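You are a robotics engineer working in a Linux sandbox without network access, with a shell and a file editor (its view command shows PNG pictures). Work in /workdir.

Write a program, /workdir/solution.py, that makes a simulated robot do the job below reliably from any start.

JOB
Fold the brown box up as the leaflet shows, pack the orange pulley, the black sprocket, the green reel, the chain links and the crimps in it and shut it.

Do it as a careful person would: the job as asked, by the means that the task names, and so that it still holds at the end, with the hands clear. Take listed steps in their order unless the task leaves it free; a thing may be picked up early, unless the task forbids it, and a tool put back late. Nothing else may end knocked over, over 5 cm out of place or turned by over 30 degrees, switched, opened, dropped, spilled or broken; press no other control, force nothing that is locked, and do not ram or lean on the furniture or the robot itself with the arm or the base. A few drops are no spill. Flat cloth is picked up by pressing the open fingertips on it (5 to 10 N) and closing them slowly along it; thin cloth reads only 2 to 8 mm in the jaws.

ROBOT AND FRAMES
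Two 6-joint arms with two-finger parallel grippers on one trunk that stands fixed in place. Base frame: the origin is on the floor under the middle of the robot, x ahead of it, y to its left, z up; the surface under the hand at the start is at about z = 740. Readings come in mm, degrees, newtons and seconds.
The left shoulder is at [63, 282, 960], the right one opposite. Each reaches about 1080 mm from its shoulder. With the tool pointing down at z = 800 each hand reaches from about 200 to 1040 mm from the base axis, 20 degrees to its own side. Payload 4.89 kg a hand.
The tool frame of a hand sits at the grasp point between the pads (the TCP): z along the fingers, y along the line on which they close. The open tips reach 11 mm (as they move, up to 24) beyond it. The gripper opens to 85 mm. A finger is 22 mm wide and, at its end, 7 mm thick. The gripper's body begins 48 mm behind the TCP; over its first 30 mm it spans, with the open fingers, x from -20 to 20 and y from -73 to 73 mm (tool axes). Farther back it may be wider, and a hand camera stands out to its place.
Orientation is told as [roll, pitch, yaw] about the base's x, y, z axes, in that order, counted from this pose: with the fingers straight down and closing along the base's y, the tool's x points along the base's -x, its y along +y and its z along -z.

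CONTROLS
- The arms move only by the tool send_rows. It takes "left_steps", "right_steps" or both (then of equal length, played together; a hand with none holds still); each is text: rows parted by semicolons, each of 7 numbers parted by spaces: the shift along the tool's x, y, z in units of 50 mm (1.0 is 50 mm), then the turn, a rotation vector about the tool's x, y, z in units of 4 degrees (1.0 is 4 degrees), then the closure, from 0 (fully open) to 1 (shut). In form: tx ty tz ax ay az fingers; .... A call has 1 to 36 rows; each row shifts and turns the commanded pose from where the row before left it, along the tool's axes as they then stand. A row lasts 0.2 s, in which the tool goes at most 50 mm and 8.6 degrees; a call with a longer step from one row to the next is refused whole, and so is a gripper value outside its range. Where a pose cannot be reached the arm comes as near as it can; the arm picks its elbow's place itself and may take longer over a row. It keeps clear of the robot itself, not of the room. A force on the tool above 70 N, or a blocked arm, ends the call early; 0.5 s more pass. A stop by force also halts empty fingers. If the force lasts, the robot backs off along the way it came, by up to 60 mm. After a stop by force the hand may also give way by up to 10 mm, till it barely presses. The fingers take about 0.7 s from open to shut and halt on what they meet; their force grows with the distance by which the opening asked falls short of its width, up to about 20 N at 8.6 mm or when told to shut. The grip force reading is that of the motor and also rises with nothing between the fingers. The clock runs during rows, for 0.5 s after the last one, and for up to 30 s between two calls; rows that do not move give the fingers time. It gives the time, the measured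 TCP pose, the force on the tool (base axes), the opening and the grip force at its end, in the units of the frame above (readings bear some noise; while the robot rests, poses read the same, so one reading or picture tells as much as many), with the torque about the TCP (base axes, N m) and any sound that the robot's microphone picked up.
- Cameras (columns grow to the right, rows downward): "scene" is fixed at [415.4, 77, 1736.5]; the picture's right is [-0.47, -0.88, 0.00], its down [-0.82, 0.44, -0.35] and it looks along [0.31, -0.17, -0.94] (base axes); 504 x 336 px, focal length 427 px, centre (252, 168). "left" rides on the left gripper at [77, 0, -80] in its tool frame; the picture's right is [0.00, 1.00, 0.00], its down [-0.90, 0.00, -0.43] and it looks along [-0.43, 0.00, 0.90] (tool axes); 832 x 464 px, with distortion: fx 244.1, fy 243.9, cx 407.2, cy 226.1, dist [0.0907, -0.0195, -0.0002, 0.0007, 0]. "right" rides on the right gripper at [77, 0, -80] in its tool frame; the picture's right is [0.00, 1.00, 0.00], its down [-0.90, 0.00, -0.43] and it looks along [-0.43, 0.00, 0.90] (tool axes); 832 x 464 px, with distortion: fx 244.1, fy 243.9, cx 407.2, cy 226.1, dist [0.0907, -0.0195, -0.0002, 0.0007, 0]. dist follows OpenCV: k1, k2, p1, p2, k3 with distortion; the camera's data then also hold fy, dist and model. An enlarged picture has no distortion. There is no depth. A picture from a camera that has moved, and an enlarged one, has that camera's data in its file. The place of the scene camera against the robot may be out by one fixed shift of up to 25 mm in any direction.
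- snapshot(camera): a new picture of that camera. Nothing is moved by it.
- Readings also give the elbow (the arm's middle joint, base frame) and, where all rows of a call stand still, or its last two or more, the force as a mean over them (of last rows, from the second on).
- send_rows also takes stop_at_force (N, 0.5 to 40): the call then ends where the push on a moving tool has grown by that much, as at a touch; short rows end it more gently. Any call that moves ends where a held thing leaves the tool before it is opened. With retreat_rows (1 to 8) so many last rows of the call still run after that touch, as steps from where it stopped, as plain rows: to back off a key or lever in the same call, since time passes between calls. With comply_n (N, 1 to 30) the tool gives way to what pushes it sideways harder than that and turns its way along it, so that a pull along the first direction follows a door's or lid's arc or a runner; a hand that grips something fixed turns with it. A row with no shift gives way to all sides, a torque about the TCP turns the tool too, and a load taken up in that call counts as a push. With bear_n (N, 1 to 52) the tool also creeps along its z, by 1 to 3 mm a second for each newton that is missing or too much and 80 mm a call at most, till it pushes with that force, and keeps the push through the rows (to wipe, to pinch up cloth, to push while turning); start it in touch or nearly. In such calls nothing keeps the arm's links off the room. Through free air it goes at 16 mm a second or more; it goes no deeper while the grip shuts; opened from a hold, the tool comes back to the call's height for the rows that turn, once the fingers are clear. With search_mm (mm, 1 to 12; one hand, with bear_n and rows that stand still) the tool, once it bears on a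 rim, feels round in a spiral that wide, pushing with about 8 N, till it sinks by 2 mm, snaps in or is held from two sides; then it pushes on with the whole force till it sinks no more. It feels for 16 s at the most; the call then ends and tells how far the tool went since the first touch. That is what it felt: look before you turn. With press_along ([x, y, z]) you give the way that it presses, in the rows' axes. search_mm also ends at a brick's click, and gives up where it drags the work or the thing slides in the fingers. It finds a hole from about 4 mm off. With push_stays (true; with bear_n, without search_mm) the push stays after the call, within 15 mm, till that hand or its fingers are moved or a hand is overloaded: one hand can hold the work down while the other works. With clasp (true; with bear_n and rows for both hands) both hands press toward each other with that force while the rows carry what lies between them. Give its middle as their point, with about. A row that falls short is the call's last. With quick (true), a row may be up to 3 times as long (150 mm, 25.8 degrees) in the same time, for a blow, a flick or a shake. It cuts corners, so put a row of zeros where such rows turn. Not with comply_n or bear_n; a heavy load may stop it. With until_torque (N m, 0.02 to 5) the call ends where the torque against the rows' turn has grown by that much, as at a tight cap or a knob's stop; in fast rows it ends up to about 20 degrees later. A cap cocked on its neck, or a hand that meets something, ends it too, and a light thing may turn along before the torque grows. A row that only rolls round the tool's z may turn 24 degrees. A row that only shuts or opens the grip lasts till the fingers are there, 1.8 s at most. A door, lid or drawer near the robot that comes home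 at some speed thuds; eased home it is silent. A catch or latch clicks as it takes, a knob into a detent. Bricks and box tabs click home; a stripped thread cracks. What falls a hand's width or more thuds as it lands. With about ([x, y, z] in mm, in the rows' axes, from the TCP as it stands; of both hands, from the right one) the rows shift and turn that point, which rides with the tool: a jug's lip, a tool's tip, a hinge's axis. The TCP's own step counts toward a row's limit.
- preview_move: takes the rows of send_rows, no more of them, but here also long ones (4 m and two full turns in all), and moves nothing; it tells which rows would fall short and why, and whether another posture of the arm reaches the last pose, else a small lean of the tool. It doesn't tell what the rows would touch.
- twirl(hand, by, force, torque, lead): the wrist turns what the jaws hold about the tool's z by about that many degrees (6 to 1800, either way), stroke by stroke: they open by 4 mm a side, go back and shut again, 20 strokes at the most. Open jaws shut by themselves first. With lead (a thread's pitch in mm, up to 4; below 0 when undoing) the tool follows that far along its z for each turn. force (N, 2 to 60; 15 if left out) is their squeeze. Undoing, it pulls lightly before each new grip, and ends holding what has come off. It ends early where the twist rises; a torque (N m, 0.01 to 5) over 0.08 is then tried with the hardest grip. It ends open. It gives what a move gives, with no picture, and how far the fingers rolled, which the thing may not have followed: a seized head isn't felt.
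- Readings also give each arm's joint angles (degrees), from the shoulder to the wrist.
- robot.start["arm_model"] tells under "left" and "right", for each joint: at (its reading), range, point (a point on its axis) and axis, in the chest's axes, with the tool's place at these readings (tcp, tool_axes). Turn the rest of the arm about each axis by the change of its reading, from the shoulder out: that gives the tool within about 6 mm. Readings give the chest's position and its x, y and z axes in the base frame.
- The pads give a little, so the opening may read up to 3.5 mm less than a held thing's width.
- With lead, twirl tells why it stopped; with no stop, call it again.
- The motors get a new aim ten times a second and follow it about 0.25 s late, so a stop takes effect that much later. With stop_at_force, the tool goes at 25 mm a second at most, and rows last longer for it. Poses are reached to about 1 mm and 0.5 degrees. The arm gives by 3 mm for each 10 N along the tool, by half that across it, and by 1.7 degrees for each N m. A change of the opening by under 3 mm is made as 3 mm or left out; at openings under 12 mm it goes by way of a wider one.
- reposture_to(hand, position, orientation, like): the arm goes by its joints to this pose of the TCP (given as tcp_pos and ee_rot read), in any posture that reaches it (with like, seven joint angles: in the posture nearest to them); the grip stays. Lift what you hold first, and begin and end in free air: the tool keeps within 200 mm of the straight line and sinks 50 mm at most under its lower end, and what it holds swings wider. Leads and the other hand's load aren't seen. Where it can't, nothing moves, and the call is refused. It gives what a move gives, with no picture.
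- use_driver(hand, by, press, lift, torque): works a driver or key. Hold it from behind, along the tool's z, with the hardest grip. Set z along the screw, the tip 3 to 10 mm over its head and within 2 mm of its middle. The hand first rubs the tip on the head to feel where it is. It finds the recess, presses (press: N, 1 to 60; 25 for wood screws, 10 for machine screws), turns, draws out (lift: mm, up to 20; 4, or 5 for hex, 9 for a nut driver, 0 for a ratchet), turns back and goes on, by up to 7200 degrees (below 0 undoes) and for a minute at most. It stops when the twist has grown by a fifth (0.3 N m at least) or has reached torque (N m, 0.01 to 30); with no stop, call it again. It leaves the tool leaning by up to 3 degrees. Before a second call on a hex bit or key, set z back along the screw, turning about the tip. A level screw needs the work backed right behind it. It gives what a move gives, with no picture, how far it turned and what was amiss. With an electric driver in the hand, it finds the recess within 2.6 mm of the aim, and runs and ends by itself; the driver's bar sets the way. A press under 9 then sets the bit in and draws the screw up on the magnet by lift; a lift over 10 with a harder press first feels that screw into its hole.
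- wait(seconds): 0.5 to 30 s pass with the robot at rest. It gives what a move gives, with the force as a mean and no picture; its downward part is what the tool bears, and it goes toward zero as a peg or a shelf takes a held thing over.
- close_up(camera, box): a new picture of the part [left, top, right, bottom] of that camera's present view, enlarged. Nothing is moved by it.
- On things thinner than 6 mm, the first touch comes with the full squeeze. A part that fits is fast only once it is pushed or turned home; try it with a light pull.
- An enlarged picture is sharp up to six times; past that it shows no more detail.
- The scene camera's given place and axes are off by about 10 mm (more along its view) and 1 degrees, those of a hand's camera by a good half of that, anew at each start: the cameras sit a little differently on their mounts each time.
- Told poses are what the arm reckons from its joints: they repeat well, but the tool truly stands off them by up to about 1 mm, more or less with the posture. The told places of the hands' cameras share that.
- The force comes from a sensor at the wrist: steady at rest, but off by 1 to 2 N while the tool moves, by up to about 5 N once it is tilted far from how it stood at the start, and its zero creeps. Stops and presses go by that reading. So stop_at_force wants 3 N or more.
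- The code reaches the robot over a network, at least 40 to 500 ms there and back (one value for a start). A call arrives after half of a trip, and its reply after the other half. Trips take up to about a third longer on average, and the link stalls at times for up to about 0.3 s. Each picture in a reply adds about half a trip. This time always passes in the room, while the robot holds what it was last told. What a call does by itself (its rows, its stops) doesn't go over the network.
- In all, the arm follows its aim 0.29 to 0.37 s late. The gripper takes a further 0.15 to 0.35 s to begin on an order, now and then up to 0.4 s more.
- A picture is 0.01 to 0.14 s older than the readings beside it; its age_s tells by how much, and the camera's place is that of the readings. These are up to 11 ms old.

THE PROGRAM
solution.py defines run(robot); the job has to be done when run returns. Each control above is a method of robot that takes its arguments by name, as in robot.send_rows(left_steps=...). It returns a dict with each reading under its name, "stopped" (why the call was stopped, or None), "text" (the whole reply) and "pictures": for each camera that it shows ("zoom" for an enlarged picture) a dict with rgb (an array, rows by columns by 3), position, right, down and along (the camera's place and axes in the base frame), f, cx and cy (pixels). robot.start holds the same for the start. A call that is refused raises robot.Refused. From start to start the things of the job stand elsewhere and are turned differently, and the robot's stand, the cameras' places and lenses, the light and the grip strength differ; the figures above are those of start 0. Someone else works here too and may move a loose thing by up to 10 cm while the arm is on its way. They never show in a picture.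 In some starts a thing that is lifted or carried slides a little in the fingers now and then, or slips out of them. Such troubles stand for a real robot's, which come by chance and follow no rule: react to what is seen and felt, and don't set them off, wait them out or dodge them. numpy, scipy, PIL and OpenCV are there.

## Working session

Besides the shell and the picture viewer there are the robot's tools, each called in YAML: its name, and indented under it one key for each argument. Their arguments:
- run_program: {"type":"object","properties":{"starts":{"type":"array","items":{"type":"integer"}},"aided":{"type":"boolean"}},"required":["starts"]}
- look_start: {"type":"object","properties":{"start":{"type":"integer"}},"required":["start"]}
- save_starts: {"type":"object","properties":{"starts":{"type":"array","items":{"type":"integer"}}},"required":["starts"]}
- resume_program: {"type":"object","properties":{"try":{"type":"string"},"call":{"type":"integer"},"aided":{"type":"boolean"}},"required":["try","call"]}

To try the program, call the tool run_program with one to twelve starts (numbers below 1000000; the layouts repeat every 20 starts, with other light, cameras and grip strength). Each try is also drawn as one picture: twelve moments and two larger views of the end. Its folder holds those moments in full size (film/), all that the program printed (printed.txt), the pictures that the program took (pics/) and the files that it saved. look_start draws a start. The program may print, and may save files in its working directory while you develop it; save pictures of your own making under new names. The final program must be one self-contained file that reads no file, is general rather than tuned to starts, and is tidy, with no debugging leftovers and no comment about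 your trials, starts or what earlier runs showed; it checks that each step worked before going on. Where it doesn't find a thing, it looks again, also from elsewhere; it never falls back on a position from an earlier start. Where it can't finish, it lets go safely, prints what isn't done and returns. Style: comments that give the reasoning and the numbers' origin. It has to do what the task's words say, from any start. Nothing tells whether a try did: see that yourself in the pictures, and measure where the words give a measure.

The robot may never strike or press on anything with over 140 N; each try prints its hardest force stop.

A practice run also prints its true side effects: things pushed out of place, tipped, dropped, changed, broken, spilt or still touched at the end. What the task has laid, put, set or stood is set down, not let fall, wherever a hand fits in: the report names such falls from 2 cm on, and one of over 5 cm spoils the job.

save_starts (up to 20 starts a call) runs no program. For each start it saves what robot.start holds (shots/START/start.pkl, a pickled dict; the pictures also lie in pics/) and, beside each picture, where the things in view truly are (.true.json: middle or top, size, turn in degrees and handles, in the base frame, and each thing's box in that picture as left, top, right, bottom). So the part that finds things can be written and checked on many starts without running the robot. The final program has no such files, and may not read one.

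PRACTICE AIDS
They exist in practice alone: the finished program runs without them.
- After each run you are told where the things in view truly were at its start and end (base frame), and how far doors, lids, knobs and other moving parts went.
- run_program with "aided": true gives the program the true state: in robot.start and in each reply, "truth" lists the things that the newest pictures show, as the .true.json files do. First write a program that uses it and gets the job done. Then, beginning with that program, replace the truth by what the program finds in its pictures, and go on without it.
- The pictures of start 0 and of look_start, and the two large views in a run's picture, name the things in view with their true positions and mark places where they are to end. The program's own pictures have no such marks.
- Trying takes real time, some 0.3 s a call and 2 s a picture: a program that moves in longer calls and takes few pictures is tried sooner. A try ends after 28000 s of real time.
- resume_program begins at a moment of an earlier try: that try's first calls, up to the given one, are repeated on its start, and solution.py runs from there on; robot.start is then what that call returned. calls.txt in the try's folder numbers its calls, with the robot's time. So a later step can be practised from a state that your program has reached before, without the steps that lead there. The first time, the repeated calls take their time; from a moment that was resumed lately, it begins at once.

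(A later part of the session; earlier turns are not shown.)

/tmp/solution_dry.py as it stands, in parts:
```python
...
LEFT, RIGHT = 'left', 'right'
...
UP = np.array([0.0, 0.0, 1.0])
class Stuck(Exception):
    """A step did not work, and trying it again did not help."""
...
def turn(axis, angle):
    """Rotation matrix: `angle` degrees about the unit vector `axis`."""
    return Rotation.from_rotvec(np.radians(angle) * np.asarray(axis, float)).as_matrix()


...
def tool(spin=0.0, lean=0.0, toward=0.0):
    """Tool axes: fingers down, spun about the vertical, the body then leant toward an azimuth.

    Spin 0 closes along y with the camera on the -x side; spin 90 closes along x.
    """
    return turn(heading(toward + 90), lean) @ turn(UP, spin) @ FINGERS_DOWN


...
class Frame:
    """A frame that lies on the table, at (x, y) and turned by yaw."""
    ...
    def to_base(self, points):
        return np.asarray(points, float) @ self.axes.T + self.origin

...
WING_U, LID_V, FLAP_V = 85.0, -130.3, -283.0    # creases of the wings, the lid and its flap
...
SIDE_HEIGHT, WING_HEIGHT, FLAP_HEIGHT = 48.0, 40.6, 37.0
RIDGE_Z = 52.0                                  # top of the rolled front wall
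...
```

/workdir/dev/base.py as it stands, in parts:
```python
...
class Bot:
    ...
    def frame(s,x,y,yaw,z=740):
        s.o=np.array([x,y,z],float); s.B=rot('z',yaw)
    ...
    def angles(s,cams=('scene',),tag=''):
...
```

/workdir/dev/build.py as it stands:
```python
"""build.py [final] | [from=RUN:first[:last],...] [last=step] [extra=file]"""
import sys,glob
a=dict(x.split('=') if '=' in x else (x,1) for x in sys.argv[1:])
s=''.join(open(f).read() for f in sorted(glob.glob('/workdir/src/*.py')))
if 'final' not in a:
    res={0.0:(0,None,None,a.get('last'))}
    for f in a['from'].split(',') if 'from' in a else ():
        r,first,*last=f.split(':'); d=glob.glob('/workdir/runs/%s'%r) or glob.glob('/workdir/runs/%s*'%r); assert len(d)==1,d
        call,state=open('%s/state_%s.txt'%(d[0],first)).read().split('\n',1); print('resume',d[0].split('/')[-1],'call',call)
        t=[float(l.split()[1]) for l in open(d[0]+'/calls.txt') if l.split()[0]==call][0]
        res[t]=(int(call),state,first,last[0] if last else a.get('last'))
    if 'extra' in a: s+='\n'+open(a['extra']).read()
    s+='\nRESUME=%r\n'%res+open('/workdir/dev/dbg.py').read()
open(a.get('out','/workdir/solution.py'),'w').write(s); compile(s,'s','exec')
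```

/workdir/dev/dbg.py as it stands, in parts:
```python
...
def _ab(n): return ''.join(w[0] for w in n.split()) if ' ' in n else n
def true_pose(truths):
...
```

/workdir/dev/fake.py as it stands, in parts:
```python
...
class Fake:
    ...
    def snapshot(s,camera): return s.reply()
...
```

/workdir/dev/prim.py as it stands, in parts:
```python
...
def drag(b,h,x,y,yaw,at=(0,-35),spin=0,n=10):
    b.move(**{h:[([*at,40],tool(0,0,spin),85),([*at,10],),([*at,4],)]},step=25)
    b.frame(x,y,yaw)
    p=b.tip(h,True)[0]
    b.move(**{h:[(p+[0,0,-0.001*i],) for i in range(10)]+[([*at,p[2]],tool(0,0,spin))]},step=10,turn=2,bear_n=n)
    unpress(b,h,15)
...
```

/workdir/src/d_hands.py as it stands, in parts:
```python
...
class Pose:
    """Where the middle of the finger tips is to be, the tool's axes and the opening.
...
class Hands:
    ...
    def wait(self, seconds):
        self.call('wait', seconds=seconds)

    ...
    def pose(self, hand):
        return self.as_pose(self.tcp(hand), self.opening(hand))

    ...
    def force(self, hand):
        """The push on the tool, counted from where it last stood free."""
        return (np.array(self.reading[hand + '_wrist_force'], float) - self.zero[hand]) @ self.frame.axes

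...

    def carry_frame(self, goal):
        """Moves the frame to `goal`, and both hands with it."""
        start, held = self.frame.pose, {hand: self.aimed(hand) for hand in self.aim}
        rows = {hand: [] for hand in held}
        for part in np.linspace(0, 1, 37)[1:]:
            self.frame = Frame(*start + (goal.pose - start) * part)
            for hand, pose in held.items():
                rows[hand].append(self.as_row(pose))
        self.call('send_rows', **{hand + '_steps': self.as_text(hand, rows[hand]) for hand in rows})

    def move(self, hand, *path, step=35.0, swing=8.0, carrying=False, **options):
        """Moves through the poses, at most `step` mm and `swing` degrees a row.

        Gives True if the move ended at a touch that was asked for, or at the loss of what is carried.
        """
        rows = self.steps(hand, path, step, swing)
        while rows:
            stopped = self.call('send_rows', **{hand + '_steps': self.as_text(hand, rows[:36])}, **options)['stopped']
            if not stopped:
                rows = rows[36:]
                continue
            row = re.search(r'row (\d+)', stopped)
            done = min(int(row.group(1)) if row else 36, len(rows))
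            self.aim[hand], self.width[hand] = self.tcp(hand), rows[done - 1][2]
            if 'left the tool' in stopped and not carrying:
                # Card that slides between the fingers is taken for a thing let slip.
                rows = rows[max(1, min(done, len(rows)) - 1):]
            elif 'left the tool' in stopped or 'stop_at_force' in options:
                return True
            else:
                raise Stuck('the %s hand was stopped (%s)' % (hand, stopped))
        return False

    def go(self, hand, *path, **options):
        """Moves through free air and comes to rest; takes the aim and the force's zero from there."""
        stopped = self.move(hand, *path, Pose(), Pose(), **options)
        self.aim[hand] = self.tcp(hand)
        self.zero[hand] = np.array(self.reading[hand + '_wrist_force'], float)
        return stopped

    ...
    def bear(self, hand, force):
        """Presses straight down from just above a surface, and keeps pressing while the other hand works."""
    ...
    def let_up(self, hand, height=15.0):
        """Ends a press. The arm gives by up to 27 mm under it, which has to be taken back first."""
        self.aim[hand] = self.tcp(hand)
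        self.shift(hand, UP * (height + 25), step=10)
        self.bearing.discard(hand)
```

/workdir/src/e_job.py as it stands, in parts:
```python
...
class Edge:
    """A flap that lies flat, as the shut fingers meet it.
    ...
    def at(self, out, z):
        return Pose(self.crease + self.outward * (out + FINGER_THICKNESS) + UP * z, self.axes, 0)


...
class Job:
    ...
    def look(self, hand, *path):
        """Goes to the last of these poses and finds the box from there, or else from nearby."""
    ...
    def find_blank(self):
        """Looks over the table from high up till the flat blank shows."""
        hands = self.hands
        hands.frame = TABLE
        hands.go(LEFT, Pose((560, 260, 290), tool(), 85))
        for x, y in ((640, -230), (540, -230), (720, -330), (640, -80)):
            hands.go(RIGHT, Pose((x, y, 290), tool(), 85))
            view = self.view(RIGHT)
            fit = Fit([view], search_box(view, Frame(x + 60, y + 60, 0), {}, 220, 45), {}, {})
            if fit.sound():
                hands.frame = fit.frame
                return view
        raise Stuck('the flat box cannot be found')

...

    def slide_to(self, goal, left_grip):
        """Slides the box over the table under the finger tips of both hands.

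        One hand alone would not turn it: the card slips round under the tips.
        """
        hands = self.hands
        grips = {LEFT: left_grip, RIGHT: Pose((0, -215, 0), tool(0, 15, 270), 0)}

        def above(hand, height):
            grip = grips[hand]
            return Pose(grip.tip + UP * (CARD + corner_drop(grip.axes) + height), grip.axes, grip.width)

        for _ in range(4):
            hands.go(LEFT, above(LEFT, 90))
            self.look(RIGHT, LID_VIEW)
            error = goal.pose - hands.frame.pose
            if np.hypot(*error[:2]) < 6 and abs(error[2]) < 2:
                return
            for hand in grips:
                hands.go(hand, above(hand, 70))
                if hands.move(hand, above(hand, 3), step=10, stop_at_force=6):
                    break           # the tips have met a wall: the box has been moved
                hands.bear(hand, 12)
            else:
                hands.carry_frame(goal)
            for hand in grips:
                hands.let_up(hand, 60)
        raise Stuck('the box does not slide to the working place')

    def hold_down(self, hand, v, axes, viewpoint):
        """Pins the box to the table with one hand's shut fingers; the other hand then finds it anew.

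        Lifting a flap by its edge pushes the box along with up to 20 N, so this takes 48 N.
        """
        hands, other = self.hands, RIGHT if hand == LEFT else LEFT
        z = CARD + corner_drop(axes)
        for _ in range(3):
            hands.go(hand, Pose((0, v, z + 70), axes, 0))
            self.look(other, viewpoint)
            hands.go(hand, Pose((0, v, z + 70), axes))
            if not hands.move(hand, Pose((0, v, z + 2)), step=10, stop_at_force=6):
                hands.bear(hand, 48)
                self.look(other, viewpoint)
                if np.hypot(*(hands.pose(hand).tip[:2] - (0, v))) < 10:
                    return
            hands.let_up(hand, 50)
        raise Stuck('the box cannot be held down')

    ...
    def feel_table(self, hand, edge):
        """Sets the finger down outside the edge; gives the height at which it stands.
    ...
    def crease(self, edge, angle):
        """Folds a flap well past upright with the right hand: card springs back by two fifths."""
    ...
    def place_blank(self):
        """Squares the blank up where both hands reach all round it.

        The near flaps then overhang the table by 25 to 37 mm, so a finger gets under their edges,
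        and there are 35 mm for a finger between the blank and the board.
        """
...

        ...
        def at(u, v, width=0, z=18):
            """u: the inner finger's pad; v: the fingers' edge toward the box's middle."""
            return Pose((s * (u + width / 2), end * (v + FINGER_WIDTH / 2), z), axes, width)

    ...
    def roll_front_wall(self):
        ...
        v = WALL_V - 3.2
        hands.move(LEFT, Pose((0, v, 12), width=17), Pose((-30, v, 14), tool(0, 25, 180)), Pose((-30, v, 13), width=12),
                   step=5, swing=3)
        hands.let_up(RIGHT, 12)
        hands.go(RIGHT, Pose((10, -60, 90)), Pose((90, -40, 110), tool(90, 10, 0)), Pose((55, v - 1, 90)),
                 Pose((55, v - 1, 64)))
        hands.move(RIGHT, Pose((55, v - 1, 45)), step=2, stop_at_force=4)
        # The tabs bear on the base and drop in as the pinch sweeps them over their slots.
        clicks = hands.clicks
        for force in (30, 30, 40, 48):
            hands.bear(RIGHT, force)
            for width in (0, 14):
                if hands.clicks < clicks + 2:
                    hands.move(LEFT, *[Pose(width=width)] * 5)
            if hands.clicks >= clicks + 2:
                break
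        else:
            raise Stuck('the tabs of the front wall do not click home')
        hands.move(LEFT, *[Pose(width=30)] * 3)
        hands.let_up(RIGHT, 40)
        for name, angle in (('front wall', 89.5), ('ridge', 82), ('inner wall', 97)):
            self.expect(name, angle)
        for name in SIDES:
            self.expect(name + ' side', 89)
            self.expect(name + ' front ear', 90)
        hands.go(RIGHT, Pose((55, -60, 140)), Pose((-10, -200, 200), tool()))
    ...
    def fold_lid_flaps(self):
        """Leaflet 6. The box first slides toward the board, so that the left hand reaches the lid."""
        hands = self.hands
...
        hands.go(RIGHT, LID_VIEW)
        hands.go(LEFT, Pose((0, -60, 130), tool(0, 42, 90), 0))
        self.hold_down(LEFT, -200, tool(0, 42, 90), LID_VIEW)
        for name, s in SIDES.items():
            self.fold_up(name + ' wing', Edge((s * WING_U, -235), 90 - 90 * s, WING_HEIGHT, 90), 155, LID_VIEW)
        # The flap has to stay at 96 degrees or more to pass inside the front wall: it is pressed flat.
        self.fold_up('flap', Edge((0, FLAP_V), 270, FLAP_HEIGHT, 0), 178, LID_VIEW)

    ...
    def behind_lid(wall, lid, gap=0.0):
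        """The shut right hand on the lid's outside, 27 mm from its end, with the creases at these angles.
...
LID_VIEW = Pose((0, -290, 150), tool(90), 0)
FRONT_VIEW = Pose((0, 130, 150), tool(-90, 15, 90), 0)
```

resume_program:
  try: "040_start7"
  call: 118
  aided: true

```text
start 7: the program ran to its end; ended at 394 s after 27 calls; force stops 0; side effects: spares box roll is still touched; picture: runs/042_start7/film.png
truly, at the start (base frame, mm): brown box middle [642.0, -109.0, 741.0], turned -178.0 degrees; orange pulley middle [565.0, 220.0, 758.0], turned -90.0 degrees; brown box inside top [642.0, -111.0, 743.0], turned -178.0 degrees; black sprocket middle [605.0, 140.0, 758.0], turned -90.0 degrees; green reel middle [650.0, 220.0, 759.0], turned -90.0 degrees; chain links middle [695.0, 140.0, 759.0], turned -90.0 degrees; crimps middle [740.0, 220.0, 759.0], turned -90.0 degrees; brown box back wall middle [646.0, -215.0, 741.0], turned to -0.0 degrees (shut 90.0, open 0.0); brown box right back ear middle [533.0, -219.0, 741.0], turned to 0.0 degrees (shut 90.0, open 0.0); brown box lid middle [650.0, -315.0, 741.0], turned to 0.0 degrees (shut 90.0, open 0.0); brown box right lid wing middle [547.0, -322.0, 741.0], turned to 0.0 degrees (shut 90.0, open 0.0); brown box right side middle [529.0, -114.0, 741.0], turned to 0.0 degrees (shut 90.0, open 0.0); duster middle [724.0, 479.0, 760.0], its own corners [[654.0, 393.0, 741.0], [752.0, 436.0, 741.0], [819.0, 598.0, 758.0], [701.0, 412.0, 798.0]], 27% lying open; goods board middle [650.0, 180.0, 745.0], turned -90.0 degrees; brown box left back ear middle [759.0, -210.0, 741.0], turned to 0.0 degrees (shut 90.0, open 0.0); brown box left lid wing middle [753.0, -314.0,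 741.0], turned to 0.0 degrees (shut 90.0, open 0.0)
truly, at the end (base frame, mm): brown box middle [528.0, -115.0, 742.0], turned -176.0 degrees; orange pulley middle [565.0, 220.0, 758.0], turned -90.0 degrees; brown box inside top [529.0, -117.0, 743.0], turned -176.0 degrees; black sprocket middle [605.0, 140.0, 758.0], turned -90.0 degrees; green reel middle [650.0, 220.0, 759.0], turned -90.0 degrees; chain links middle [695.0, 140.0, 759.0], turned -90.0 degrees; crimps middle [740.0, 220.0, 759.0], turned -90.0 degrees; brown box right front ear middle [463.0, -40.0, 766.0], turned to 89.6 degrees (shut 90.0, open 0.0); brown box inner wall middle [523.0, -40.0, 765.0], turned to 85.3 degrees (shut 90.0, open 0.0); brown box front wall middle [523.0, -33.0, 766.0], turned to 89.4 degrees (shut 90.0, open 0.0); brown box wall top middle [523.0, -36.0, 789.0], turned to 93.9 degrees (shut 90.0, open 0.0); brown box left front ear middle [583.0, -33.0, 766.0], turned to 89.6 degrees (shut 90.0, open 0.0); brown box right side middle [439.0, -121.0, 766.0], turned to 89.6 degrees (shut 90.0, open 0.0); brown box left side middle [617.0, -109.0, 766.0], turned to 89.6 degrees (shut 90.0, open 0.0); brown box left back ear middle [595.0, -186.0, 766.0], turned to 95.2 degrees (shut 90.0, open 0.0); brown box back wall middle [535.0, -220.0, 742.0], turned to -0.4 degrees (shut 90.0, open 0.0)
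truly, parts that move: brown box back wall turns from 90 (shut) to 0 (open) degrees: -0 at the start, -0.4 to -0 on the way, -0.4 at the end; brown box right back ear turns from 90 (shut) to 0 (open) degrees: 0 at the start, -11.4 to 172 on the way, 96.9 at the end; brown box lid turns from 90 (shut) to 0 (open) degrees: 0 at the start, 0 to 0 on the way, -0 at the end; brown box right lid wing turns from 90 (shut) to 0 (open) degrees: 0 at the start, 0 to 0 on the way, 0 at the end; brown box right side turns from 90 (shut) to 0 (open) degrees: 0 at the start, -0.3 to 140 on the way, 89.6 at the end; brown box left back ear turns from 90 (shut) to 0 (open) degrees: 0 at the start, -12.4 to 172 on the way, 95.2 at the end; brown box left lid wing turns from 90 (shut) to 0 (open) degrees: 0 at the start, 0 to 0 on the way, 0 at the end; brown box lid flap turns from 90 (shut) to 0 (open) degrees: 0 at the start, 0 to 0 on the way, 0 at the end
== roll_front_wall call 118 t 0
   > 120 ['roll_front_wall:910'] stopped in row 5 (left hand): the held thing left the tool; the commanded pose is now the 
   > 132 ['roll_front_wall:921'] heard: click, click
Stopped: the tabs of the front wall do not click home. Not done: roll front wall, end.
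  145 end [ 526.5 -115.3    3.7] err [-1.9 -0.4 -0.2] nfe 92/90 iw 0/85 fw 0/89 ridge 0/94 ffe 92/90 ns 76/90 fs 76/90 nbe 92/97 fbe 92/95
calls 145 t 393.4 cpu 0
```

resume_program:
  try: "040_start2"
  call: 217
  aided: true

```text
start 2: the program ran to its end; ended at 658 s after 24 calls; force stops 0; side effects: none; picture: runs/043_start2/film.png
truly, at the start (base frame, mm): brown box middle [828.0, -193.0, 741.0], turned -176.0 degrees; orange pulley middle [765.0, 170.0, 758.0], turned -90.0 degrees; brown box inside top [828.0, -194.0, 743.0], turned -176.0 degrees; black sprocket middle [805.0, 90.0, 758.0], turned -90.0 degrees; green reel middle [850.0, 170.0, 759.0], turned -90.0 degrees; chain links middle [895.0, 90.0, 759.0], turned -90.0 degrees; crimps middle [940.0, 170.0, 759.0], turned -90.0 degrees; brown box right back ear middle [723.0, -306.0, 741.0], turned to 0.0 degrees (shut 90.0, open 0.0); brown box right side middle [715.0, -201.0, 741.0], turned to 0.0 degrees (shut 90.0, open 0.0); brown box right lid wing middle [742.0, -409.0, 741.0], turned to 0.0 degrees (shut 90.0, open 0.0); brown box right front ear middle [707.0, -94.0, 741.0], turned to -0.0 degrees (shut 90.0, open 0.0); brown box back wall middle [836.0, -298.0, 741.0], turned to -0.0 degrees (shut 90.0, open 0.0); brown box lid middle [844.0, -398.0, 741.0], turned to 0.0 degrees (shut 90.0, open 0.0); brown box front wall middle [820.0, -87.0, 741.0], turned to -0.0 degrees (shut 90.0, open 0.0); brown box wall top middle [817.0, -60.0, 741.0], turned to -0.0 degrees (shut 90.0, open 0.0); brown box inner wall middle [815.0, -33.0, 741.0], turned to 0.0 degrees (shut 90.0, open 0.0)
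truly, at the end (base frame, mm): brown box middle [732.0, -101.0, 742.0], turned -179.0 degrees; orange pulley middle [765.0, 170.0, 758.0], turned -90.0 degrees; brown box inside top [732.0, -102.0, 743.0], turned -179.0 degrees; black sprocket middle [805.0, 90.0, 758.0], turned -90.0 degrees; green reel middle [850.0, 170.0, 759.0], turned -90.0 degrees; chain links middle [895.0, 90.0, 759.0], turned -90.0 degrees; crimps middle [940.0, 170.0, 759.0], turned -90.0 degrees; brown box lid flap middle [731.0, -54.0, 857.0], turned to 100.5 degrees (shut 90.0, open 0.0); brown box wall top middle [730.0, -22.0, 790.0], turned to 85.5 degrees (shut 90.0, open 0.0); brown box front wall middle [730.0, -19.0, 766.0], turned to 89.4 degrees (shut 90.0, open 0.0); brown box inner wall middle [730.0, -26.0, 766.0], turned to 93.7 degrees (shut 90.0, open 0.0); brown box lid middle [732.0, -125.0, 832.0], turned to 63.3 degrees (shut 90.0, open 0.0); brown box right lid wing middle [647.0, -114.0, 819.0], turned to 87.4 degrees (shut 90.0, open 0.0); brown box left lid wing middle [817.0, -111.0, 819.0], turned to 87.5 degrees (shut 90.0, open 0.0); brown box right side middle [643.0, -102.0, 766.0], turned to 89.6 degrees (shut 90.0, open 0.0); brown box left side middle [821.0, -99.0, 766.0], turned to 89.6 degrees (shut 90.0, open 0.0)
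truly, parts that move: brown box right back ear turns from 90 (shut) to 0 (open) degrees: 0 at the start, -10.7 to 172 on the way, 93.1 at the end; brown box right side turns from 90 (shut) to 0 (open) degrees: 0 at the start, -0.4 to 139.6 on the way, 89.6 at the end; brown box right lid wing turns from 90 (shut) to 0 (open) degrees: 0 at the start, 0 to 145.4 on the way, 87.4 at the end; brown box right front ear turns from 90 (shut) to 0 (open) degrees: -0 at the start, -10.7 to 166.6 on the way, 89.6 at the end; brown box back wall turns from 90 (shut) to 0 (open) degrees: -0 at the start, -0.2 to -0 on the way, -0 at the end; brown box lid turns from 90 (shut) to 0 (open) degrees: 0 at the start, -3.9 to 92.2 on the way, 63.3 at the end; brown box front wall turns from 90 (shut) to 0 (open) degrees: -0 at the start, -0 to 92.1 on the way, 89.4 at the end; brown box wall top turns from 90 (shut) to 0 (open) degrees: -0 at the start, -0 to 85.6 on the way, 85.5 at the end
== shut_lid call 217 t 0
  219 l (190, 0) [730.4 -99.6   0.9] err [-0.6  1.1 -0.5] flap 107/101 lid 4/4 ridge 82/86 fw 93/87 nw 95/86 fw 90/89 iw 97/94 nfe 90/90 ffe 90/90
  240 l (138, 0) [730.8 -99.8   0.6] err [-1.2  1.  -0.8] flap 107/100 lid 90/63 nw 95/87
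The box is folded, packed and shut.
  241 end [730.8 -99.8   0.6] err [-1.2  1.  -0.8] flap 107/100 lid 90/63 nw 95/87
calls 241 t 657.2 cpu 0
```

```bash
cd /workdir && tail -22 runs/041_start14/trace.txt | cut -c1-200 | head -13; echo; head -16 runs/042_start7/trace.txt | cut -c1-200; echo;  cut -c1-200 runs/043_start2/trace.txt
```

```text
46 t122 place_blank:820 slide_to:718 | l tip [-40.3  60.   96.8] aim [-40.   60.   96.8] F [ 0.1 -0.1  0.1] w 0.0 g 16  
47 t126 slide_to:719 look:648 | r tip [  -0.5 -290.5  150.6] aim [   0. -290.  150.] F [ 0.6  0.  -1.8] w 0.0 g 17  
49 t128 place_blank:820 slide_to:724 | l tip [-39.5  60.3  76.7] aim [-40.   60.   76.7] F [ 0.6 -0.2  0.3] w 0.0 g 17  
50 t132 place_blank:820 slide_to:725 | l tip [-39.9  60.   10.1] aim [-40.   60.    9.7] F [-0.6 -0.1  0.4] w 0.0 g 16  
51 t135 slide_to:727 bear:577 | l tip [-39.8  59.8   4. ] aim [-40.   60.    9.7] F [-2.   1.1 11.1] w 0.0 g 16  
52 t139 place_blank:820 slide_to:724 | r tip [   0.2 -214.7   75.4] aim [   0.  -215.    74.9] F [0.1 0.  0.7] w 0.0 g 17  
53 t142 place_blank:820 slide_to:725 | r tip [   0.4 -214.9    7.9] aim [   0.  -215.     7.9] F [-0.9 -0.3  0.6] w 0.0 g 17  
54 t146 slide_to:727 bear:577 | r tip [   0.3 -214.8    2.5] aim [   0.  -215.     7.9] F [-3.9 -0.2 12.7] w 0.0 g 17  
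55 t154 slide_to:729 carry_frame:537 | l tip [-36.   59.3   4.2] aim [-39.8  59.8   4. ] F [5.3 1.8 9.2] w 0.0 g 16 r tip [   0.6 -215.9    2.5] aim [   0.3 -214.8    2.5] F [-2.8 -1.1 12.6] w 0.0 g 1
56 t157 slide_to:731 let_up:586 | l tip [-38.6  58.7  83.6] aim [-36.   59.3  89.2] F [-0.2  0.3 -1. ] w 0.0 g 16  
57 t160 slide_to:731 let_up:586 | r tip [   0.9 -215.6   82.9] aim [   0.7 -215.9   87.5] F [-0.1  0.   0.4] w 0.0 g 17  
58 t162 place_blank:820 slide_to:718 | l tip [-39.4  59.4  96.8] aim [-40.   60.   96.8] F [ 0.1 -0.2  0.4] w 0.0 g 16  
59 t165 slide_to:719 look:648 | r tip [   0.5 -289.5  149.4] aim [   0. -290.  150.] F [ 0.7 -0.9 -0.4] w 0.0 g 17  

119 t326 roll_front_wall:910 | l tip [-0.2 68.1 51.3] aim [-0.  68.3 48. ] F [ 0.4 -0.5  5.1] w 34.7 g 2 ridge=56 iw=27 fw=86 fbe=95 nbe=97 nfe=103 ffe=103 fs=80 
120 t328 roll_front_wall:910 | l tip [ 0.2 68.2 41.8] aim [-0. 69. 38.] F [-0.3  0.8  1.6] w 30.9 g 2 ridge=83 iw=30 nfe=96 ffe=97 fs=91 ['stopped in row 5 (left hand): the held thing left the tool; '
121 t330 roll_front_wall:910 | l tip [-0.2 68.9 39. ] aim [-0. 69. 38.] F [-0.3 -0.5  4.2] w 30.3 g 1 ridge=89 nfe=93 ffe=94 
122 t331 roll_front_wall:910 | l tip [ 0.4 69.1 30.1] aim [-0.  69.5 28. ] F [-0.8 -0.6  4.8] w 29.9 g 1 ridge=97 iw=40 fw=88 ffe=90 nfe=90 
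123 t333 roll_front_wall:910 | l tip [ 0.2 69.3 19.6] aim [-0. 70. 18.] F [ 0.6 -1.7  4.6] w 30.3 g 1 iw=51 
124 t335 roll_front_wall:910 | l tip [-0.3 70.6 10.2] aim [ 0. 71.  9.] F [ 0.6 -2.   3.7] w 27.5 g 1 iw=61 
125 t337 roll_front_wall:910 | l tip [-0.2 69.7  9.6] aim [ 0. 74.  9.] F [  0.3 -11.8   1.3] w 23.1 g 12 iw=67 ridge=93 
126 t339 roll_front_wall:910 | l tip [-0.1 72.6 10.1] aim [-0.  75.8  9. ] F [-0.4 -8.5  4.1] w 17.7 g 9 iw=90 ridge=78 
127 t341 roll_front_wall:910 | l tip [-0.3 76.1 10.6] aim [-0.  78.5  9. ] F [ 1.3 -7.1  3.3] w 10.5 g 6 iw=109 fw=90 ridge=70 fs=89 
128 t344 roll_front_wall:913 | l tip [-0.3 76.8 10.5] aim [-0.  78.5  9. ] F [-0.5 -5.5  4.6] w 9.2 g 29  
129 t348 roll_front_wall:916 | l tip [-29.9  78.6  11.9] aim [-30.   78.3  13. ] F [ 0.1 -1.1 -0.3] w 12.2 g 2 iw=102 ridge=78 ns=89 
130 t350 roll_front_wall:918 let_up:586 | r tip [ -2.1 -28.2  24. ] aim [  1.  -30.3  41.1] F [ 0.   0.  -0.4] w 0.0 g 28 iw=100 
131 t356 roll_front_wall:919 | r tip [55.3 77.  63.8] aim [55.  77.3 64. ] F [-1.2 -1.5  1.7] w 0.0 g 28  
132 t358 roll_front_wall:921 | r tip [55.4 76.9 51.7] aim [55.  77.3 45. ] F [ 0.5 -0.   1.4] w 0.0 g 28 iw=98 ridge=81 ['heard: click, click', 'stopped in row 9 (right hand): the force on the tool ch
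133 t362 roll_front_wall:925 bear:577 | r tip [55.8 77.  50.3] aim [55.4 76.9 51.7] F [-4.7 -1.3 27.9] w 0.0 g 26 iw=89 ridge=90 
134 t365 roll_front_wall:928 | l tip [-29.9  78.9  12.1] aim [-30.   78.3  13. ] F [-1.   2.5  3.8] w 9.5 g 38  

218 t602 shut_lid:1010 look:648 | l tip [ -0.2 129.7 149.5] aim [ -0. 130. 150.] F [0.5 0.2 0.1] w 0.0 g 30 flap=101 lid=4 ridge=86 fw=87 nw=86 fw=89 iw=94 nfe=90 ffe=90 
220 t607 shut_lid:1012 | r tip [  -0.4 -233.1  111.8] aim [  -0.  -232.9  111.6] F [ 0.7 -1.2 -0.3] w 0.0 g 30  
221 t609 shut_lid:1013 | l tip [ 0.1 88.5 57.9] aim [ 0. 88. 58.] F [-0.1  0.8 -0.1] w 0.0 g 31  
222 t611 shut_lid:1014 | l tip [ 0.1 87.8 48.3] aim [ 0. 88. 48.] F [-0.5 -0.9 -0.1] w 0.0 g 31  
223 t615 shut_lid:1015 bear:577 | l tip [ 0.5 87.5 47.7] aim [ 0. 88. 48.] F [-6.3  0.2 19.6] w 0.0 g 28  
224 t623 shut_lid:1016 | r tip [ -0.7 -10.2 151.8] aim [  0.   -9.7 152.5] F [ 0.1 -1.1  0.6] w 0.0 g 29 lid=35 
225 t625 shut_lid:1016 | r tip [ -1.   15.1 128.9] aim [ -0.   16.  129.7] F [-0.5 -1.3  0.7] w 0.0 g 30 lid=51 
226 t629 shut_lid:1018 | r tip [-0.9 34.8 94.2] aim [-0.  35.7 95.9] F [-0.7 -0.4  0.4] w 0.0 g 29 lid=69 
227 t631 shut_lid:1018 | r tip [-0.6 40.1 74.5] aim [ 0.  41.6 76.1] F [-0.6  0.3  1.1] w 0.0 g 30 lid=79 
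228 t633 shut_lid:1018 | r tip [-0.8 42.6 62. ] aim [ 0.  43.6 63.8] F [-0.6 -0.6  1.2] w 0.0 g 30 lid=85 
229 t635 shut_lid:1018 | r tip [-1.  42.8 54.1] aim [ 0.  44.2 55.6] F [0.1 0.6 1.3] w 0.0 g 30 lid=89 
230 t636 shut_lid:1018 | r tip [-0.7 43.4 50.3] aim [ 0.  44.3 51.4] F [1.3 0.8 2.4] w 0.0 g 30 lid=90 nw=88 
231 t638 shut_lid:1018 | r tip [-1.  43.1 46.5] aim [-0.  44.3 47.2] F [1.3 0.5 3.3] w 0.0 g 30 lid=92 ns=90 
232 t639 shut_lid:1018 | r tip [-1.  43.1 45.4] aim [ 0.  44.1 43. ] F [-0.4  0.2 10.4] w 0.0 g 30  
233 t642 shut_lid:1019 | l tip [ 1.3 87.7 47.6] aim [ 0.5 87.5 47.7] F [-2.9 -0.2 18.5] w 0.0 g 28 r tip [-1.  43.1 45.3] aim [ 0.  44.1 43. ] F [ 0.   0.3 10.2] w 0.0 g 30  
234 t644 shut_lid:1020 | r tip [-1.4 42.7 51.1] aim [ 0.  44.1 53. ] F [-1.4  0.5  0.4] w 0.0 g 30  
235 t646 shut_lid:1021 | l tip [ 1.4 87.7 47.6] aim [ 0.5 87.5 47.7] F [-3.1 -0.2 19. ] w 0.0 g 28 r tip [-1.4 42.7 51. ] aim [-1.4 42.7 51.1] F [ 0.2  0.4 -0.4] w 0.0 g 30  
236 t649 shut_lid:1022 | r tip [ -0.8  42.5 150.5] aim [ -1.4  42.7 151.1] F [ 0.7 -0.3 -1.6] w 0.0 g 30 lid=66 
237 t652 shut_lid:1023 let_up:586 | l tip [  0.7  86.8 102.7] aim [  1.4  87.7 112.6] F [-0.5  0.2 -1.1] w 0.0 g 30 lid=64 
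238 t655 shut_lid:1026 park:701 | r tip [-119.9 -259.4  220.4] aim [-120. -260.  220.] F [-1.7  2.6  0.9] w 0.0 g 30  
239 t657 shut_lid:1027 look:648 | l tip [ -0.  129.8 150.6] aim [  0. 130. 150.] F [-0.1 -0.6  0.8] w 0.0 g 30  
```

```bash
cd /workdir && cat > /tmp/x1.py <<'E'
def shut_lid(self):
    hands=self.hands
    def ang(tag):
        self.robot.snapshot(camera='scene'); a=true_pose(self.robot.truth)[1]
        self.robot.snapshot(camera='right'); a.update(true_pose(self.robot.truth)[1])
        print(tag,'t%.0f'%self.robot.t,{_ab(k):v for k,v in a.items() if k in('lid','back wall','flap','near wing','far wing','ridge')},hands.force(RIGHT))
    self.look(LEFT, FRONT_VIEW)
    start = self.behind_lid(self.angles['back wall'], self.angles['lid'], 25)
    hands.go(RIGHT, Pose(start.tip + [0, -25, 100], start.axes, 0), start, step=25)
    hands.go(LEFT, Pose((0, 88, RIDGE_Z + 40), tool(-90, 15, 90), 0), Pose((0, 88, RIDGE_Z + 6)))
    hands.move(LEFT, Pose((0, 88, RIDGE_Z - 4)), step=2, stop_at_force=4)
    hands.bear(LEFT, 20)
    hands.move(RIGHT, *[self.behind_lid(*a) for a in ((40, 0), (50, 5), (65, 10), (80, 15), (88, 28), (90, 40), (90, 52))], step=8)
    for hold,fwd in ((1,4),(30,0),(30,4),(30,0)):
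        hands.move(RIGHT, *[Pose(self.behind_lid(90, a).tip+[0,fwd,0]) for a in (60,70,80,90,95)], step=6)
        hands.wait(hold); ang('held')
        hands.move(RIGHT, *[self.behind_lid(90, a) for a in (90,80,70,60,52)], step=6)
        hands.wait(3); ang('released')
    hands.let_up(LEFT, 40); hands.wait(10); ang('end')
Job.shut_lid=shut_lid
E
python3 dev/build.py from=040_start2:shut_lid extra=/tmp/x1.py
```

```text
resume 040_start2 call 217
```

resume_program:
  try: "040_start2"
  call: 217
  aided: true

```text
start 2: the program ran to its end; ended at 793 s after 45 calls; force stops 0; side effects: none; picture: runs/044_start2/film.png
truly, at the start (base frame, mm): brown box middle [828.0, -193.0, 741.0], turned -176.0 degrees; orange pulley middle [765.0, 170.0, 758.0], turned -90.0 degrees; brown box inside top [828.0, -194.0, 743.0], turned -176.0 degrees; black sprocket middle [805.0, 90.0, 758.0], turned -90.0 degrees; green reel middle [850.0, 170.0, 759.0], turned -90.0 degrees; chain links middle [895.0, 90.0, 759.0], turned -90.0 degrees; crimps middle [940.0, 170.0, 759.0], turned -90.0 degrees; brown box right back ear middle [723.0, -306.0, 741.0], turned to 0.0 degrees (shut 90.0, open 0.0); brown box right side middle [715.0, -201.0, 741.0], turned to 0.0 degrees (shut 90.0, open 0.0); brown box right lid wing middle [742.0, -409.0, 741.0], turned to 0.0 degrees (shut 90.0, open 0.0); brown box right front ear middle [707.0, -94.0, 741.0], turned to -0.0 degrees (shut 90.0, open 0.0); brown box back wall middle [836.0, -298.0, 741.0], turned to -0.0 degrees (shut 90.0, open 0.0); brown box lid middle [844.0, -398.0, 741.0], turned to 0.0 degrees (shut 90.0, open 0.0); brown box front wall middle [820.0, -87.0, 741.0], turned to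 -0.0 degrees (shut 90.0, open 0.0); brown box wall top middle [817.0, -60.0, 741.0], turned to -0.0 degrees (shut 90.0, open 0.0); brown box inner wall middle [815.0, -33.0, 741.0], turned to 0.0 degrees (shut 90.0, open 0.0)
truly, at the end (base frame, mm): brown box middle [732.0, -101.0, 742.0], turned -179.0 degrees; orange pulley middle [765.0, 170.0, 758.0], turned -90.0 degrees; brown box inside top [732.0, -103.0, 743.0], turned -179.0 degrees; black sprocket middle [805.0, 90.0, 758.0], turned -90.0 degrees; green reel middle [850.0, 170.0, 759.0], turned -90.0 degrees; chain links middle [895.0, 90.0, 759.0], turned -90.0 degrees; crimps middle [940.0, 170.0, 759.0], turned -90.0 degrees; brown box lid flap middle [731.0, -51.0, 850.0], turned to 100.5 degrees (shut 90.0, open 0.0); brown box lid middle [732.0, -123.0, 829.0], turned to 65.7 degrees (shut 90.0, open 0.0); brown box wall top middle [731.0, -23.0, 790.0], turned to 85.4 degrees (shut 90.0, open 0.0); brown box front wall middle [731.0, -20.0, 766.0], turned to 89.4 degrees (shut 90.0, open 0.0); brown box inner wall middle [731.0, -27.0, 766.0], turned to 93.7 degrees (shut 90.0, open 0.0); brown box right lid wing middle [647.0, -112.0, 815.0], turned to 87.5 degrees (shut 90.0, open 0.0); brown box left lid wing middle [817.0, -109.0, 815.0], turned to 87.5 degrees (shut 90.0, open 0.0); brown box right side middle [643.0, -103.0, 766.0], turned to 89.6 degrees (shut 90.0, open 0.0); brown box back wall middle [733.0, -186.0, 766.0], turned to 83.2 degrees (shut 90.0, open 0.0)
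truly, parts that move: brown box right back ear turns from 90 (shut) to 0 (open) degrees: 0 at the start, 0 to 93.1 on the way, 93.1 at the end; brown box right side turns from 90 (shut) to 0 (open) degrees: 0 at the start, 0 to 89.6 on the way, 89.6 at the end; brown box right lid wing turns from 90 (shut) to 0 (open) degrees: 0 at the start, 0 to 87.8 on the way, 87.5 at the end; brown box right front ear turns from 90 (shut) to 0 (open) degrees: -0 at the start, -0 to 90.4 on the way, 89.6 at the end; brown box back wall turns from 90 (shut) to 0 (open) degrees: -0 at the start, -0 to 83.4 on the way, 83.2 at the end; brown box lid turns from 90 (shut) to 0 (open) degrees: 0 at the start, 0 to 94.5 on the way, 65.7 at the end; brown box front wall turns from 90 (shut) to 0 (open) degrees: -0 at the start, -0 to 90.5 on the way, 89.4 at the end; brown box wall top turns from 90 (shut) to 0 (open) degrees: -0 at the start, -0 to 85.5 on the way, 85.4 at the end
flap': 100.6, 'nw': 87.8, 'fw': 87.8} [ 0.3 -0.   5. ]
released t641 {'ridge': 85.5, 'flap': 100.5, 'lid': 62.7, 'nw': 87.4, 'fw': 87.4} [-0.4  0.2 -1. ]
held t677 {'ridge': 85.5, 'lid': 94.5, 'flap': 100.9, 'nw': 87.8, 'fw': 87.8} [0.7 0.9 4.2]
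released t686 {'ridge': 85.5, 'flap': 100.5, 'lid': 67.7, 'nw': 87.5, 'fw': 87.5} [-0.4  0.8 -0.8]
held t722 {'ridge': 85.4, 'lid': 94.5, 'flap': 102.1, 'nw': 87.8, 'fw': 87.8} [-1.7  0.6  4.5]
released t732 {'ridge': 85.4, 'flap': 100.5, 'lid': 67.5, 'nw': 87.5, 'fw': 87.5} [-0.2  0.6 -1.2]
held t768 {'ridge': 85.4, 'lid': 94.5, 'flap': 101.5, 'nw': 87.8, 'fw': 87.8} [ 0.6 -0.   3.8]
released t777 {'ridge': 85.4, 'flap': 100.5, 'lid': 68.2, 'nw': 87.5, 'fw': 87.5} [-0.8  1.3 -0.8]
end t792 {'flap': 100.5, 'lid': 65.7, 'ridge': 85.4, 'nw': 87.5, 'fw': 87.5, 'bw': 83.2} [-0.5  0.7 -0.9]
The box is folded, packed and shut.
  262 end [730.5 -99.4   0.8] err [-1.5  2.   0. ] flap 107/100 lid 4/66 nw 96/88 fw 94/88 bw 48/83
calls 262 t 791.5 cpu 1
```

```bash
cd /workdir && python3 - <<'E'
p='/workdir/src/d_hands.py'; s=open(p).read()
old=s[s.index("    def carry_frame(self"):s.index("    def move(self, hand, *path")]
s=s.replace(old,''); open(p,'w').write(s)
p='/workdir/src/e_job.py'; s=open(p).read()
old=s[s.index("    def slide_to(self"):s.index("    def hold_down(")]
new='''    def drag(self, offset, grip_v):
        """Shifts the box over the table under the right hand's open finger tips."""
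        hands = self.hands
        way = np.append(offset, 0) @ hands.frame.axes
        hands.go(RIGHT, Pose((0, grip_v, 70), tool(), 85))
        if not hands.move(RIGHT, Pose((0, grip_v, 6)), step=10, stop_at_force=6):
            # 10 N is enough for the tips to hold the card; it builds up in ten rows that stand still.
            # The card trails the tips by about 3 mm.
            hands.move(RIGHT, *[Pose()] * 10, Pose(way * (1 + 3 / np.linalg.norm(way)) + (0, grip_v, 6)),
                       step=10, bear_n=10)
            hands.frame = Frame(*hands.frame.pose + (*offset, 0))
        hands.let_up(RIGHT, 40)

    def swing(self, angle):
        """Turns the box by a push on the edge of a wing; card pressed from above would not turn.

        Pushed there, the blank turns about its centre of percussion, near the front crease.
        """
        hands, s = self.hands, -np.sign(angle)
        edge = Edge((s * WING_U, -220), 90 - 90 * s, WING_HEIGHT, 90)
        hands.go(RIGHT, edge.at(edge.length + 12, 60))
        ground = max(0.0, self.feel_table(RIGHT, edge)) + 0.5
        pivot, touch = np.array([0, 80, 0]), edge.at(edge.length, ground)
        turns = [turn(UP, a) for a in np.linspace(0, angle, 6)]
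        hands.move(RIGHT, *[Pose(pivot + rotation @ (touch.tip - pivot), rotation @ touch.axes) for rotation in turns],
                   step=5)
        hands.frame = Frame(*hands.frame.to_base(pivot - turns[-1] @ pivot)[:2], hands.frame.pose[2] + angle)
        hands.go(RIGHT, edge.at(edge.length + 12, ground + 2), edge.at(edge.length + 12, 70), step=15)

    def slide_to(self, x, y, grip_v):
        """Brings the middle of the base to (x, y), with the box square to the table's edge."""
        for _ in range(10):
            self.look(RIGHT, Pose((-10, grip_v, 200), tool(), 85))
            offset, yaw = (x, y) - self.hands.frame.pose[:2], self.hands.frame.pose[2]
            if np.linalg.norm(offset) > (7 if abs(yaw) < 2.5 else 35):
                self.drag(offset, grip_v)
            elif abs(yaw) >= 2.5:
                self.swing(-np.clip(yaw, -25, 25))
            else:
                return
        raise Stuck('the box does not slide to the working place')

'''
s=s.replace(old,new)
s=s.replace("self.slide_to(Frame(self.table_edge + 95, self.board.near_y - 220, 0), Pose((-40, 60, 0), tool(-90, 30, 180), 0))","self.slide_to(self.table_edge + 95, self.board.near_y - 220, -35)")
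s=s.replace("self.slide_to(Frame(self.table_edge + 100, self.board.near_y - 150, 0), Pose((0, 10, 0), tool(-90, 10, 90), 0))","self.slide_to(self.table_edge + 100, self.board.near_y - 150, -205)")
s=s.replace("""        clicks = hands.clicks
        for force in (30, 30, 40, 48):
            hands.bear(RIGHT, force)
            for width in (0, 14):
                if hands.clicks < clicks + 2:
                    hands.move(LEFT, *[Pose(width=width)] * 5)
            if hands.clicks >= clicks + 2:
                break
        else:
            raise""","""        for force in (20, 30, 40, 48):
            if hands.clicks < clicks + 2:
                hands.bear(RIGHT, force)
            for width in (0, 14):
                if hands.clicks < clicks + 2:
                    hands.move(LEFT, *[Pose(width=width)] * 5)
        if hands.clicks < clicks + 2:
            raise""")
s=s.replace("""        hands = self.hands

        # Sinking and shutting""","""        hands = self.hands
        clicks = hands.clicks
        # Sinking and shutting""")
s=s.replace("WING_HEIGHT, 90), 155, LID_VIEW)","WING_HEIGHT, 90), 132, LID_VIEW)")
open(p,'w').write(s)
E
python3 dev/build.py from=040_start2:fold_lid_flaps,040_start14:place_blank:place_blank
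```

```text
resume 040_start2 call 137
resume 040_start14 call 21
```

resume_program:
  try: "040_start14"
  call: 21
  aided: true

```text
start 14: the program ran to its end; ended at 110 s after 29 calls; force stops 0; side effects: none; picture: runs/045_start14/film.png
truly, at the start (base frame, mm): brown box middle [738.0, -91.0, 741.0], turned 159.0 degrees; orange pulley middle [665.0, 270.0, 758.0], turned -90.0 degrees; brown box inside top [738.0, -92.0, 743.0], turned 159.0 degrees; black sprocket middle [705.0, 190.0, 758.0], turned -90.0 degrees; green reel middle [750.0, 270.0, 759.0], turned -90.0 degrees; chain links middle [795.0, 190.0, 759.0], turned -90.0 degrees; crimps middle [840.0, 270.0, 759.0], turned -90.0 degrees; brown box right back ear middle [595.0, -148.0, 741.0], turned to 0.0 degrees (shut 90.0, open 0.0); brown box back wall middle [700.0, -189.0, 741.0], turned to -0.0 degrees (shut 90.0, open 0.0); brown box right lid wing middle [567.0, -249.0, 741.0], turned to 0.0 degrees (shut 90.0, open 0.0); brown box lid middle [664.0, -283.0, 741.0], turned to 0.0 degrees (shut 90.0, open 0.0); brown box right side middle [633.0, -50.0, 741.0], turned to 0.0 degrees (shut 90.0, open 0.0); brown box left back ear middle [806.0, -230.0, 741.0], turned to 0.0 degrees (shut 90.0, open 0.0); brown box lid flap middle [630.0, -373.0, 741.0], turned to 0.0 degrees (shut 90.0, open 0.0); brown box left lid wing middle [759.0, -323.0, 741.0], turned to 0.0 degrees (shut 90.0, open 0.0); brown box right front ear middle [672.0, 50.0, 741.0], turned to -0.0 degrees (shut 90.0, open 0.0)
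truly, at the end (base frame, mm): brown box middle [628.0, -68.0, 742.0], turned 179.0 degrees; orange pulley middle [665.0, 270.0, 758.0], turned -90.0 degrees; brown box inside top [628.0, -70.0, 743.0], turned 179.0 degrees; black sprocket middle [705.0, 190.0, 758.0], turned -90.0 degrees; green reel middle [750.0, 270.0, 759.0], turned -90.0 degrees; chain links middle [795.0, 190.0, 759.0], turned -90.0 degrees; crimps middle [840.0, 270.0, 759.0], turned -90.0 degrees; brown box back wall middle [627.0, -174.0, 742.0], turned to 0.0 degrees (shut 90.0, open 0.0); goods board middle [750.0, 230.0, 745.0], turned -90.0 degrees; brown box right side middle [515.0, -67.0, 742.0], turned to 0.0 degrees (shut 90.0, open 0.0); brown box right back ear middle [514.0, -172.0, 742.0], turned to 0.0 degrees (shut 90.0, open 0.0); brown box left side middle [741.0, -69.0, 742.0], turned to 0.0 degrees (shut 90.0, open 0.0); brown box left back ear middle [739.0, -175.0, 742.0], turned to 0.0 degrees (shut 90.0, open 0.0); brown box front wall middle [629.0, 38.0, 742.0], turned to 0.2 degrees (shut 90.0, open 0.0); brown box inner wall middle [630.0, 92.0, 742.0], turned to 0.0 degrees (shut 90.0, open 0.0); brown box wall top middle [629.0, 65.0, 742.0], turned to 0.0 degrees (shut 90.0, open 0.0)
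truly, parts that move: brown box right back ear turns from 90 (shut) to 0 (open) degrees: 0 at the start, 0 to 0 on the way, 0 at the end; brown box back wall turns from 90 (shut) to 0 (open) degrees: -0 at the start, -0 to 0.1 on the way, 0 at the end; brown box right lid wing turns from 90 (shut) to 0 (open) degrees: 0 at the start, -0.6 to 0 on the way, -0.6 at the end; brown box lid turns from 90 (shut) to 0 (open) degrees: 0 at the start, -0.2 to 0 on the way, -0 at the end; brown box right side turns from 90 (shut) to 0 (open) degrees: 0 at the start, 0 to 0 on the way, 0 at the end; brown box left back ear turns from 90 (shut) to 0 (open) degrees: 0 at the start, 0 to 0 on the way, 0 at the end; brown box lid flap turns from 90 (shut) to 0 (open) degrees: 0 at the start, 0 to 0.3 on the way, 0.3 at the end; brown box left lid wing turns from 90 (shut) to 0 (open) degrees: 0 at the start, 0 to 0 on the way, 0 at the end
== place_blank call 21 t 0
  23 r (265, 0) [739.4 -90.9 -21. ] err [1.  0.  0.1] 
  29 r (264, 0) [638.6 -67.  -18.6] err [0.9 0.1 0.1] 
  36 r (242, 0) [652.8 -65.3  -2.7] err [ 0.9 -0.1  0.1] 
  43 r (238, 0) [656.2 -65.8  -0.7] err [ 1.2 -0.  -0. ] 
  49 r (238, 0) [628.8 -67.7  -0.6] err [0.8 0.5 0.1] 
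== next fold_sides call 49
The box is folded, packed and shut.
  50 end [628.8 -67.7  -0.6] err [0.8 0.5 0.1] 
calls 50 t 109.5 cpu 1
```

resume_program:
  try: "040_start2"
  call: 137
  aided: true

```text
start 2: the program ran to its end; ended at 520 s after 59 calls; force stops 1, the hardest at 70 N; side effects: spares box lid is still touched; spares box flap is still touched; picture: runs/046_start2/film.png
truly, at the start (base frame, mm): brown box middle [828.0, -193.0, 741.0], turned -176.0 degrees; orange pulley middle [765.0, 170.0, 758.0], turned -90.0 degrees; brown box inside top [828.0, -194.0, 743.0], turned -176.0 degrees; black sprocket middle [805.0, 90.0, 758.0], turned -90.0 degrees; green reel middle [850.0, 170.0, 759.0], turned -90.0 degrees; chain links middle [895.0, 90.0, 759.0], turned -90.0 degrees; crimps middle [940.0, 170.0, 759.0], turned -90.0 degrees; brown box right back ear middle [723.0, -306.0, 741.0], turned to 0.0 degrees (shut 90.0, open 0.0); brown box right side middle [715.0, -201.0, 741.0], turned to 0.0 degrees (shut 90.0, open 0.0); brown box right lid wing middle [742.0, -409.0, 741.0], turned to 0.0 degrees (shut 90.0, open 0.0); brown box right front ear middle [707.0, -94.0, 741.0], turned to -0.0 degrees (shut 90.0, open 0.0); brown box back wall middle [836.0, -298.0, 741.0], turned to -0.0 degrees (shut 90.0, open 0.0); brown box lid middle [844.0, -398.0, 741.0], turned to 0.0 degrees (shut 90.0, open 0.0); brown box front wall middle [820.0, -87.0, 741.0], turned to -0.0 degrees (shut 90.0, open 0.0); brown box wall top middle [817.0, -60.0, 741.0], turned to -0.0 degrees (shut 90.0, open 0.0); brown box inner wall middle [815.0, -33.0, 741.0], turned to 0.0 degrees (shut 90.0, open 0.0)
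truly, at the end (base frame, mm): brown box middle [733.0, -101.0, 742.0], turned -179.0 degrees; orange pulley middle [765.0, 170.0, 758.0], turned -90.0 degrees; brown box inside top [733.0, -103.0, 743.0], turned -179.0 degrees; black sprocket middle [805.0, 90.0, 758.0], turned -90.0 degrees; green reel middle [850.0, 170.0, 759.0], turned -90.0 degrees; chain links middle [895.0, 90.0, 759.0], turned -90.0 degrees; crimps middle [940.0, 170.0, 759.0], turned -90.0 degrees; brown box lid middle [738.0, -308.0, 741.0], turned to 0.0 degrees (shut 90.0, open 0.0); brown box lid flap middle [739.0, -381.0, 761.0], turned to 97.1 degrees (shut 90.0, open 0.0); brown box back wall middle [735.0, -207.0, 742.0], turned to -0.0 degrees (shut 90.0, open 0.0); brown box left lid wing middle [828.0, -309.0, 759.0], turned to 72.0 degrees (shut 90.0, open 0.0); brown box right lid wing middle [648.0, -313.0, 759.0], turned to 72.3 degrees (shut 90.0, open 0.0); brown box left back ear middle [797.0, -176.0, 766.0], turned to 93.8 degrees (shut 90.0, open 0.0); brown box right back ear middle [672.0, -179.0, 766.0], turned to 93.1 degrees (shut 90.0, open 0.0); brown box left side middle [823.0, -99.0, 766.0], turned to 89.0 degrees (shut 90.0, open 0.0); brown box right side middle [644.0, -103.0, 766.0], turned to 89.0 degrees (shut 90.0, open 0.0)
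truly, parts that move: brown box right back ear turns from 90 (shut) to 0 (open) degrees: 0 at the start, -10.7 to 172 on the way, 93.1 at the end; brown box right side turns from 90 (shut) to 0 (open) degrees: 0 at the start, -0.4 to 139.6 on the way, 89 at the end; brown box right lid wing turns from 90 (shut) to 0 (open) degrees: 0 at the start, 0 to 123 on the way, 72.3 at the end; brown box right front ear turns from 90 (shut) to 0 (open) degrees: -0 at the start, -10.7 to 166.6 on the way, 89.6 at the end; brown box back wall turns from 90 (shut) to 0 (open) degrees: -0 at the start, -0.2 to -0 on the way, -0 at the end; brown box lid turns from 90 (shut) to 0 (open) degrees: 0 at the start, 0 to 0.2 on the way, 0 at the end; brown box front wall turns from 90 (shut) to 0 (open) degrees: -0 at the start, -0 to 92.1 on the way, 89.4 at the end; brown box wall top turns from 90 (shut) to 0 (open) degrees: -0 at the start, -0 to 85.6 on the way, 85.6 at the end
ow the
  146 r (301, 0) [ 733.5 -113.3    3.7] err [-0.6 -0.7  0.3] ridge 82/86
  153 r (302, 0) [ 729.7 -114.1    1. ] err [-1.2 -0.8  0.2] 
  159 r (271, 0) [ 730.9 -101.3    1.2] err [-0.2 -0.8  0. ] nbe 87/93
  164 r (100, 0) [ 731.  -103.7    1.2] err [-0. -3. -0.] nbe 87/93 fs 89/89
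  169 r (96, 0) [ 730.8 -103.6    1.2] err [-0.3 -2.5 -0. ] nbe 87/93
  179 r (91, 0) [ 731.7 -104.1    1.4] err [-1.4 -3.1  0.2] nw 76/72 nbe 87/93
  189 r (91, 0) [ 732.6 -104.1    1.3] err [-0.5 -2.9  0.1] fw 74/72 nbe 87/93
   > 195 ['fold_up:807', 'crease:798'] stopped in row 9 (right hand): the force on the tool passed its limit at 70 N (the reading
Stopped: the right hand was stopped (stopped in row 9 (right hand): the force on the tool passed its limit at 70 N (the readings are from after the stop); the commanded pose is now the measured one). Not done: fold lid flaps, raise back wall, shut lid.
  196 end [ 732.6 -104.1    1.3] err [-0.5 -3.   0. ] flap 0/98 nbe 87/93
calls 196 t 519.4 cpu 1
```

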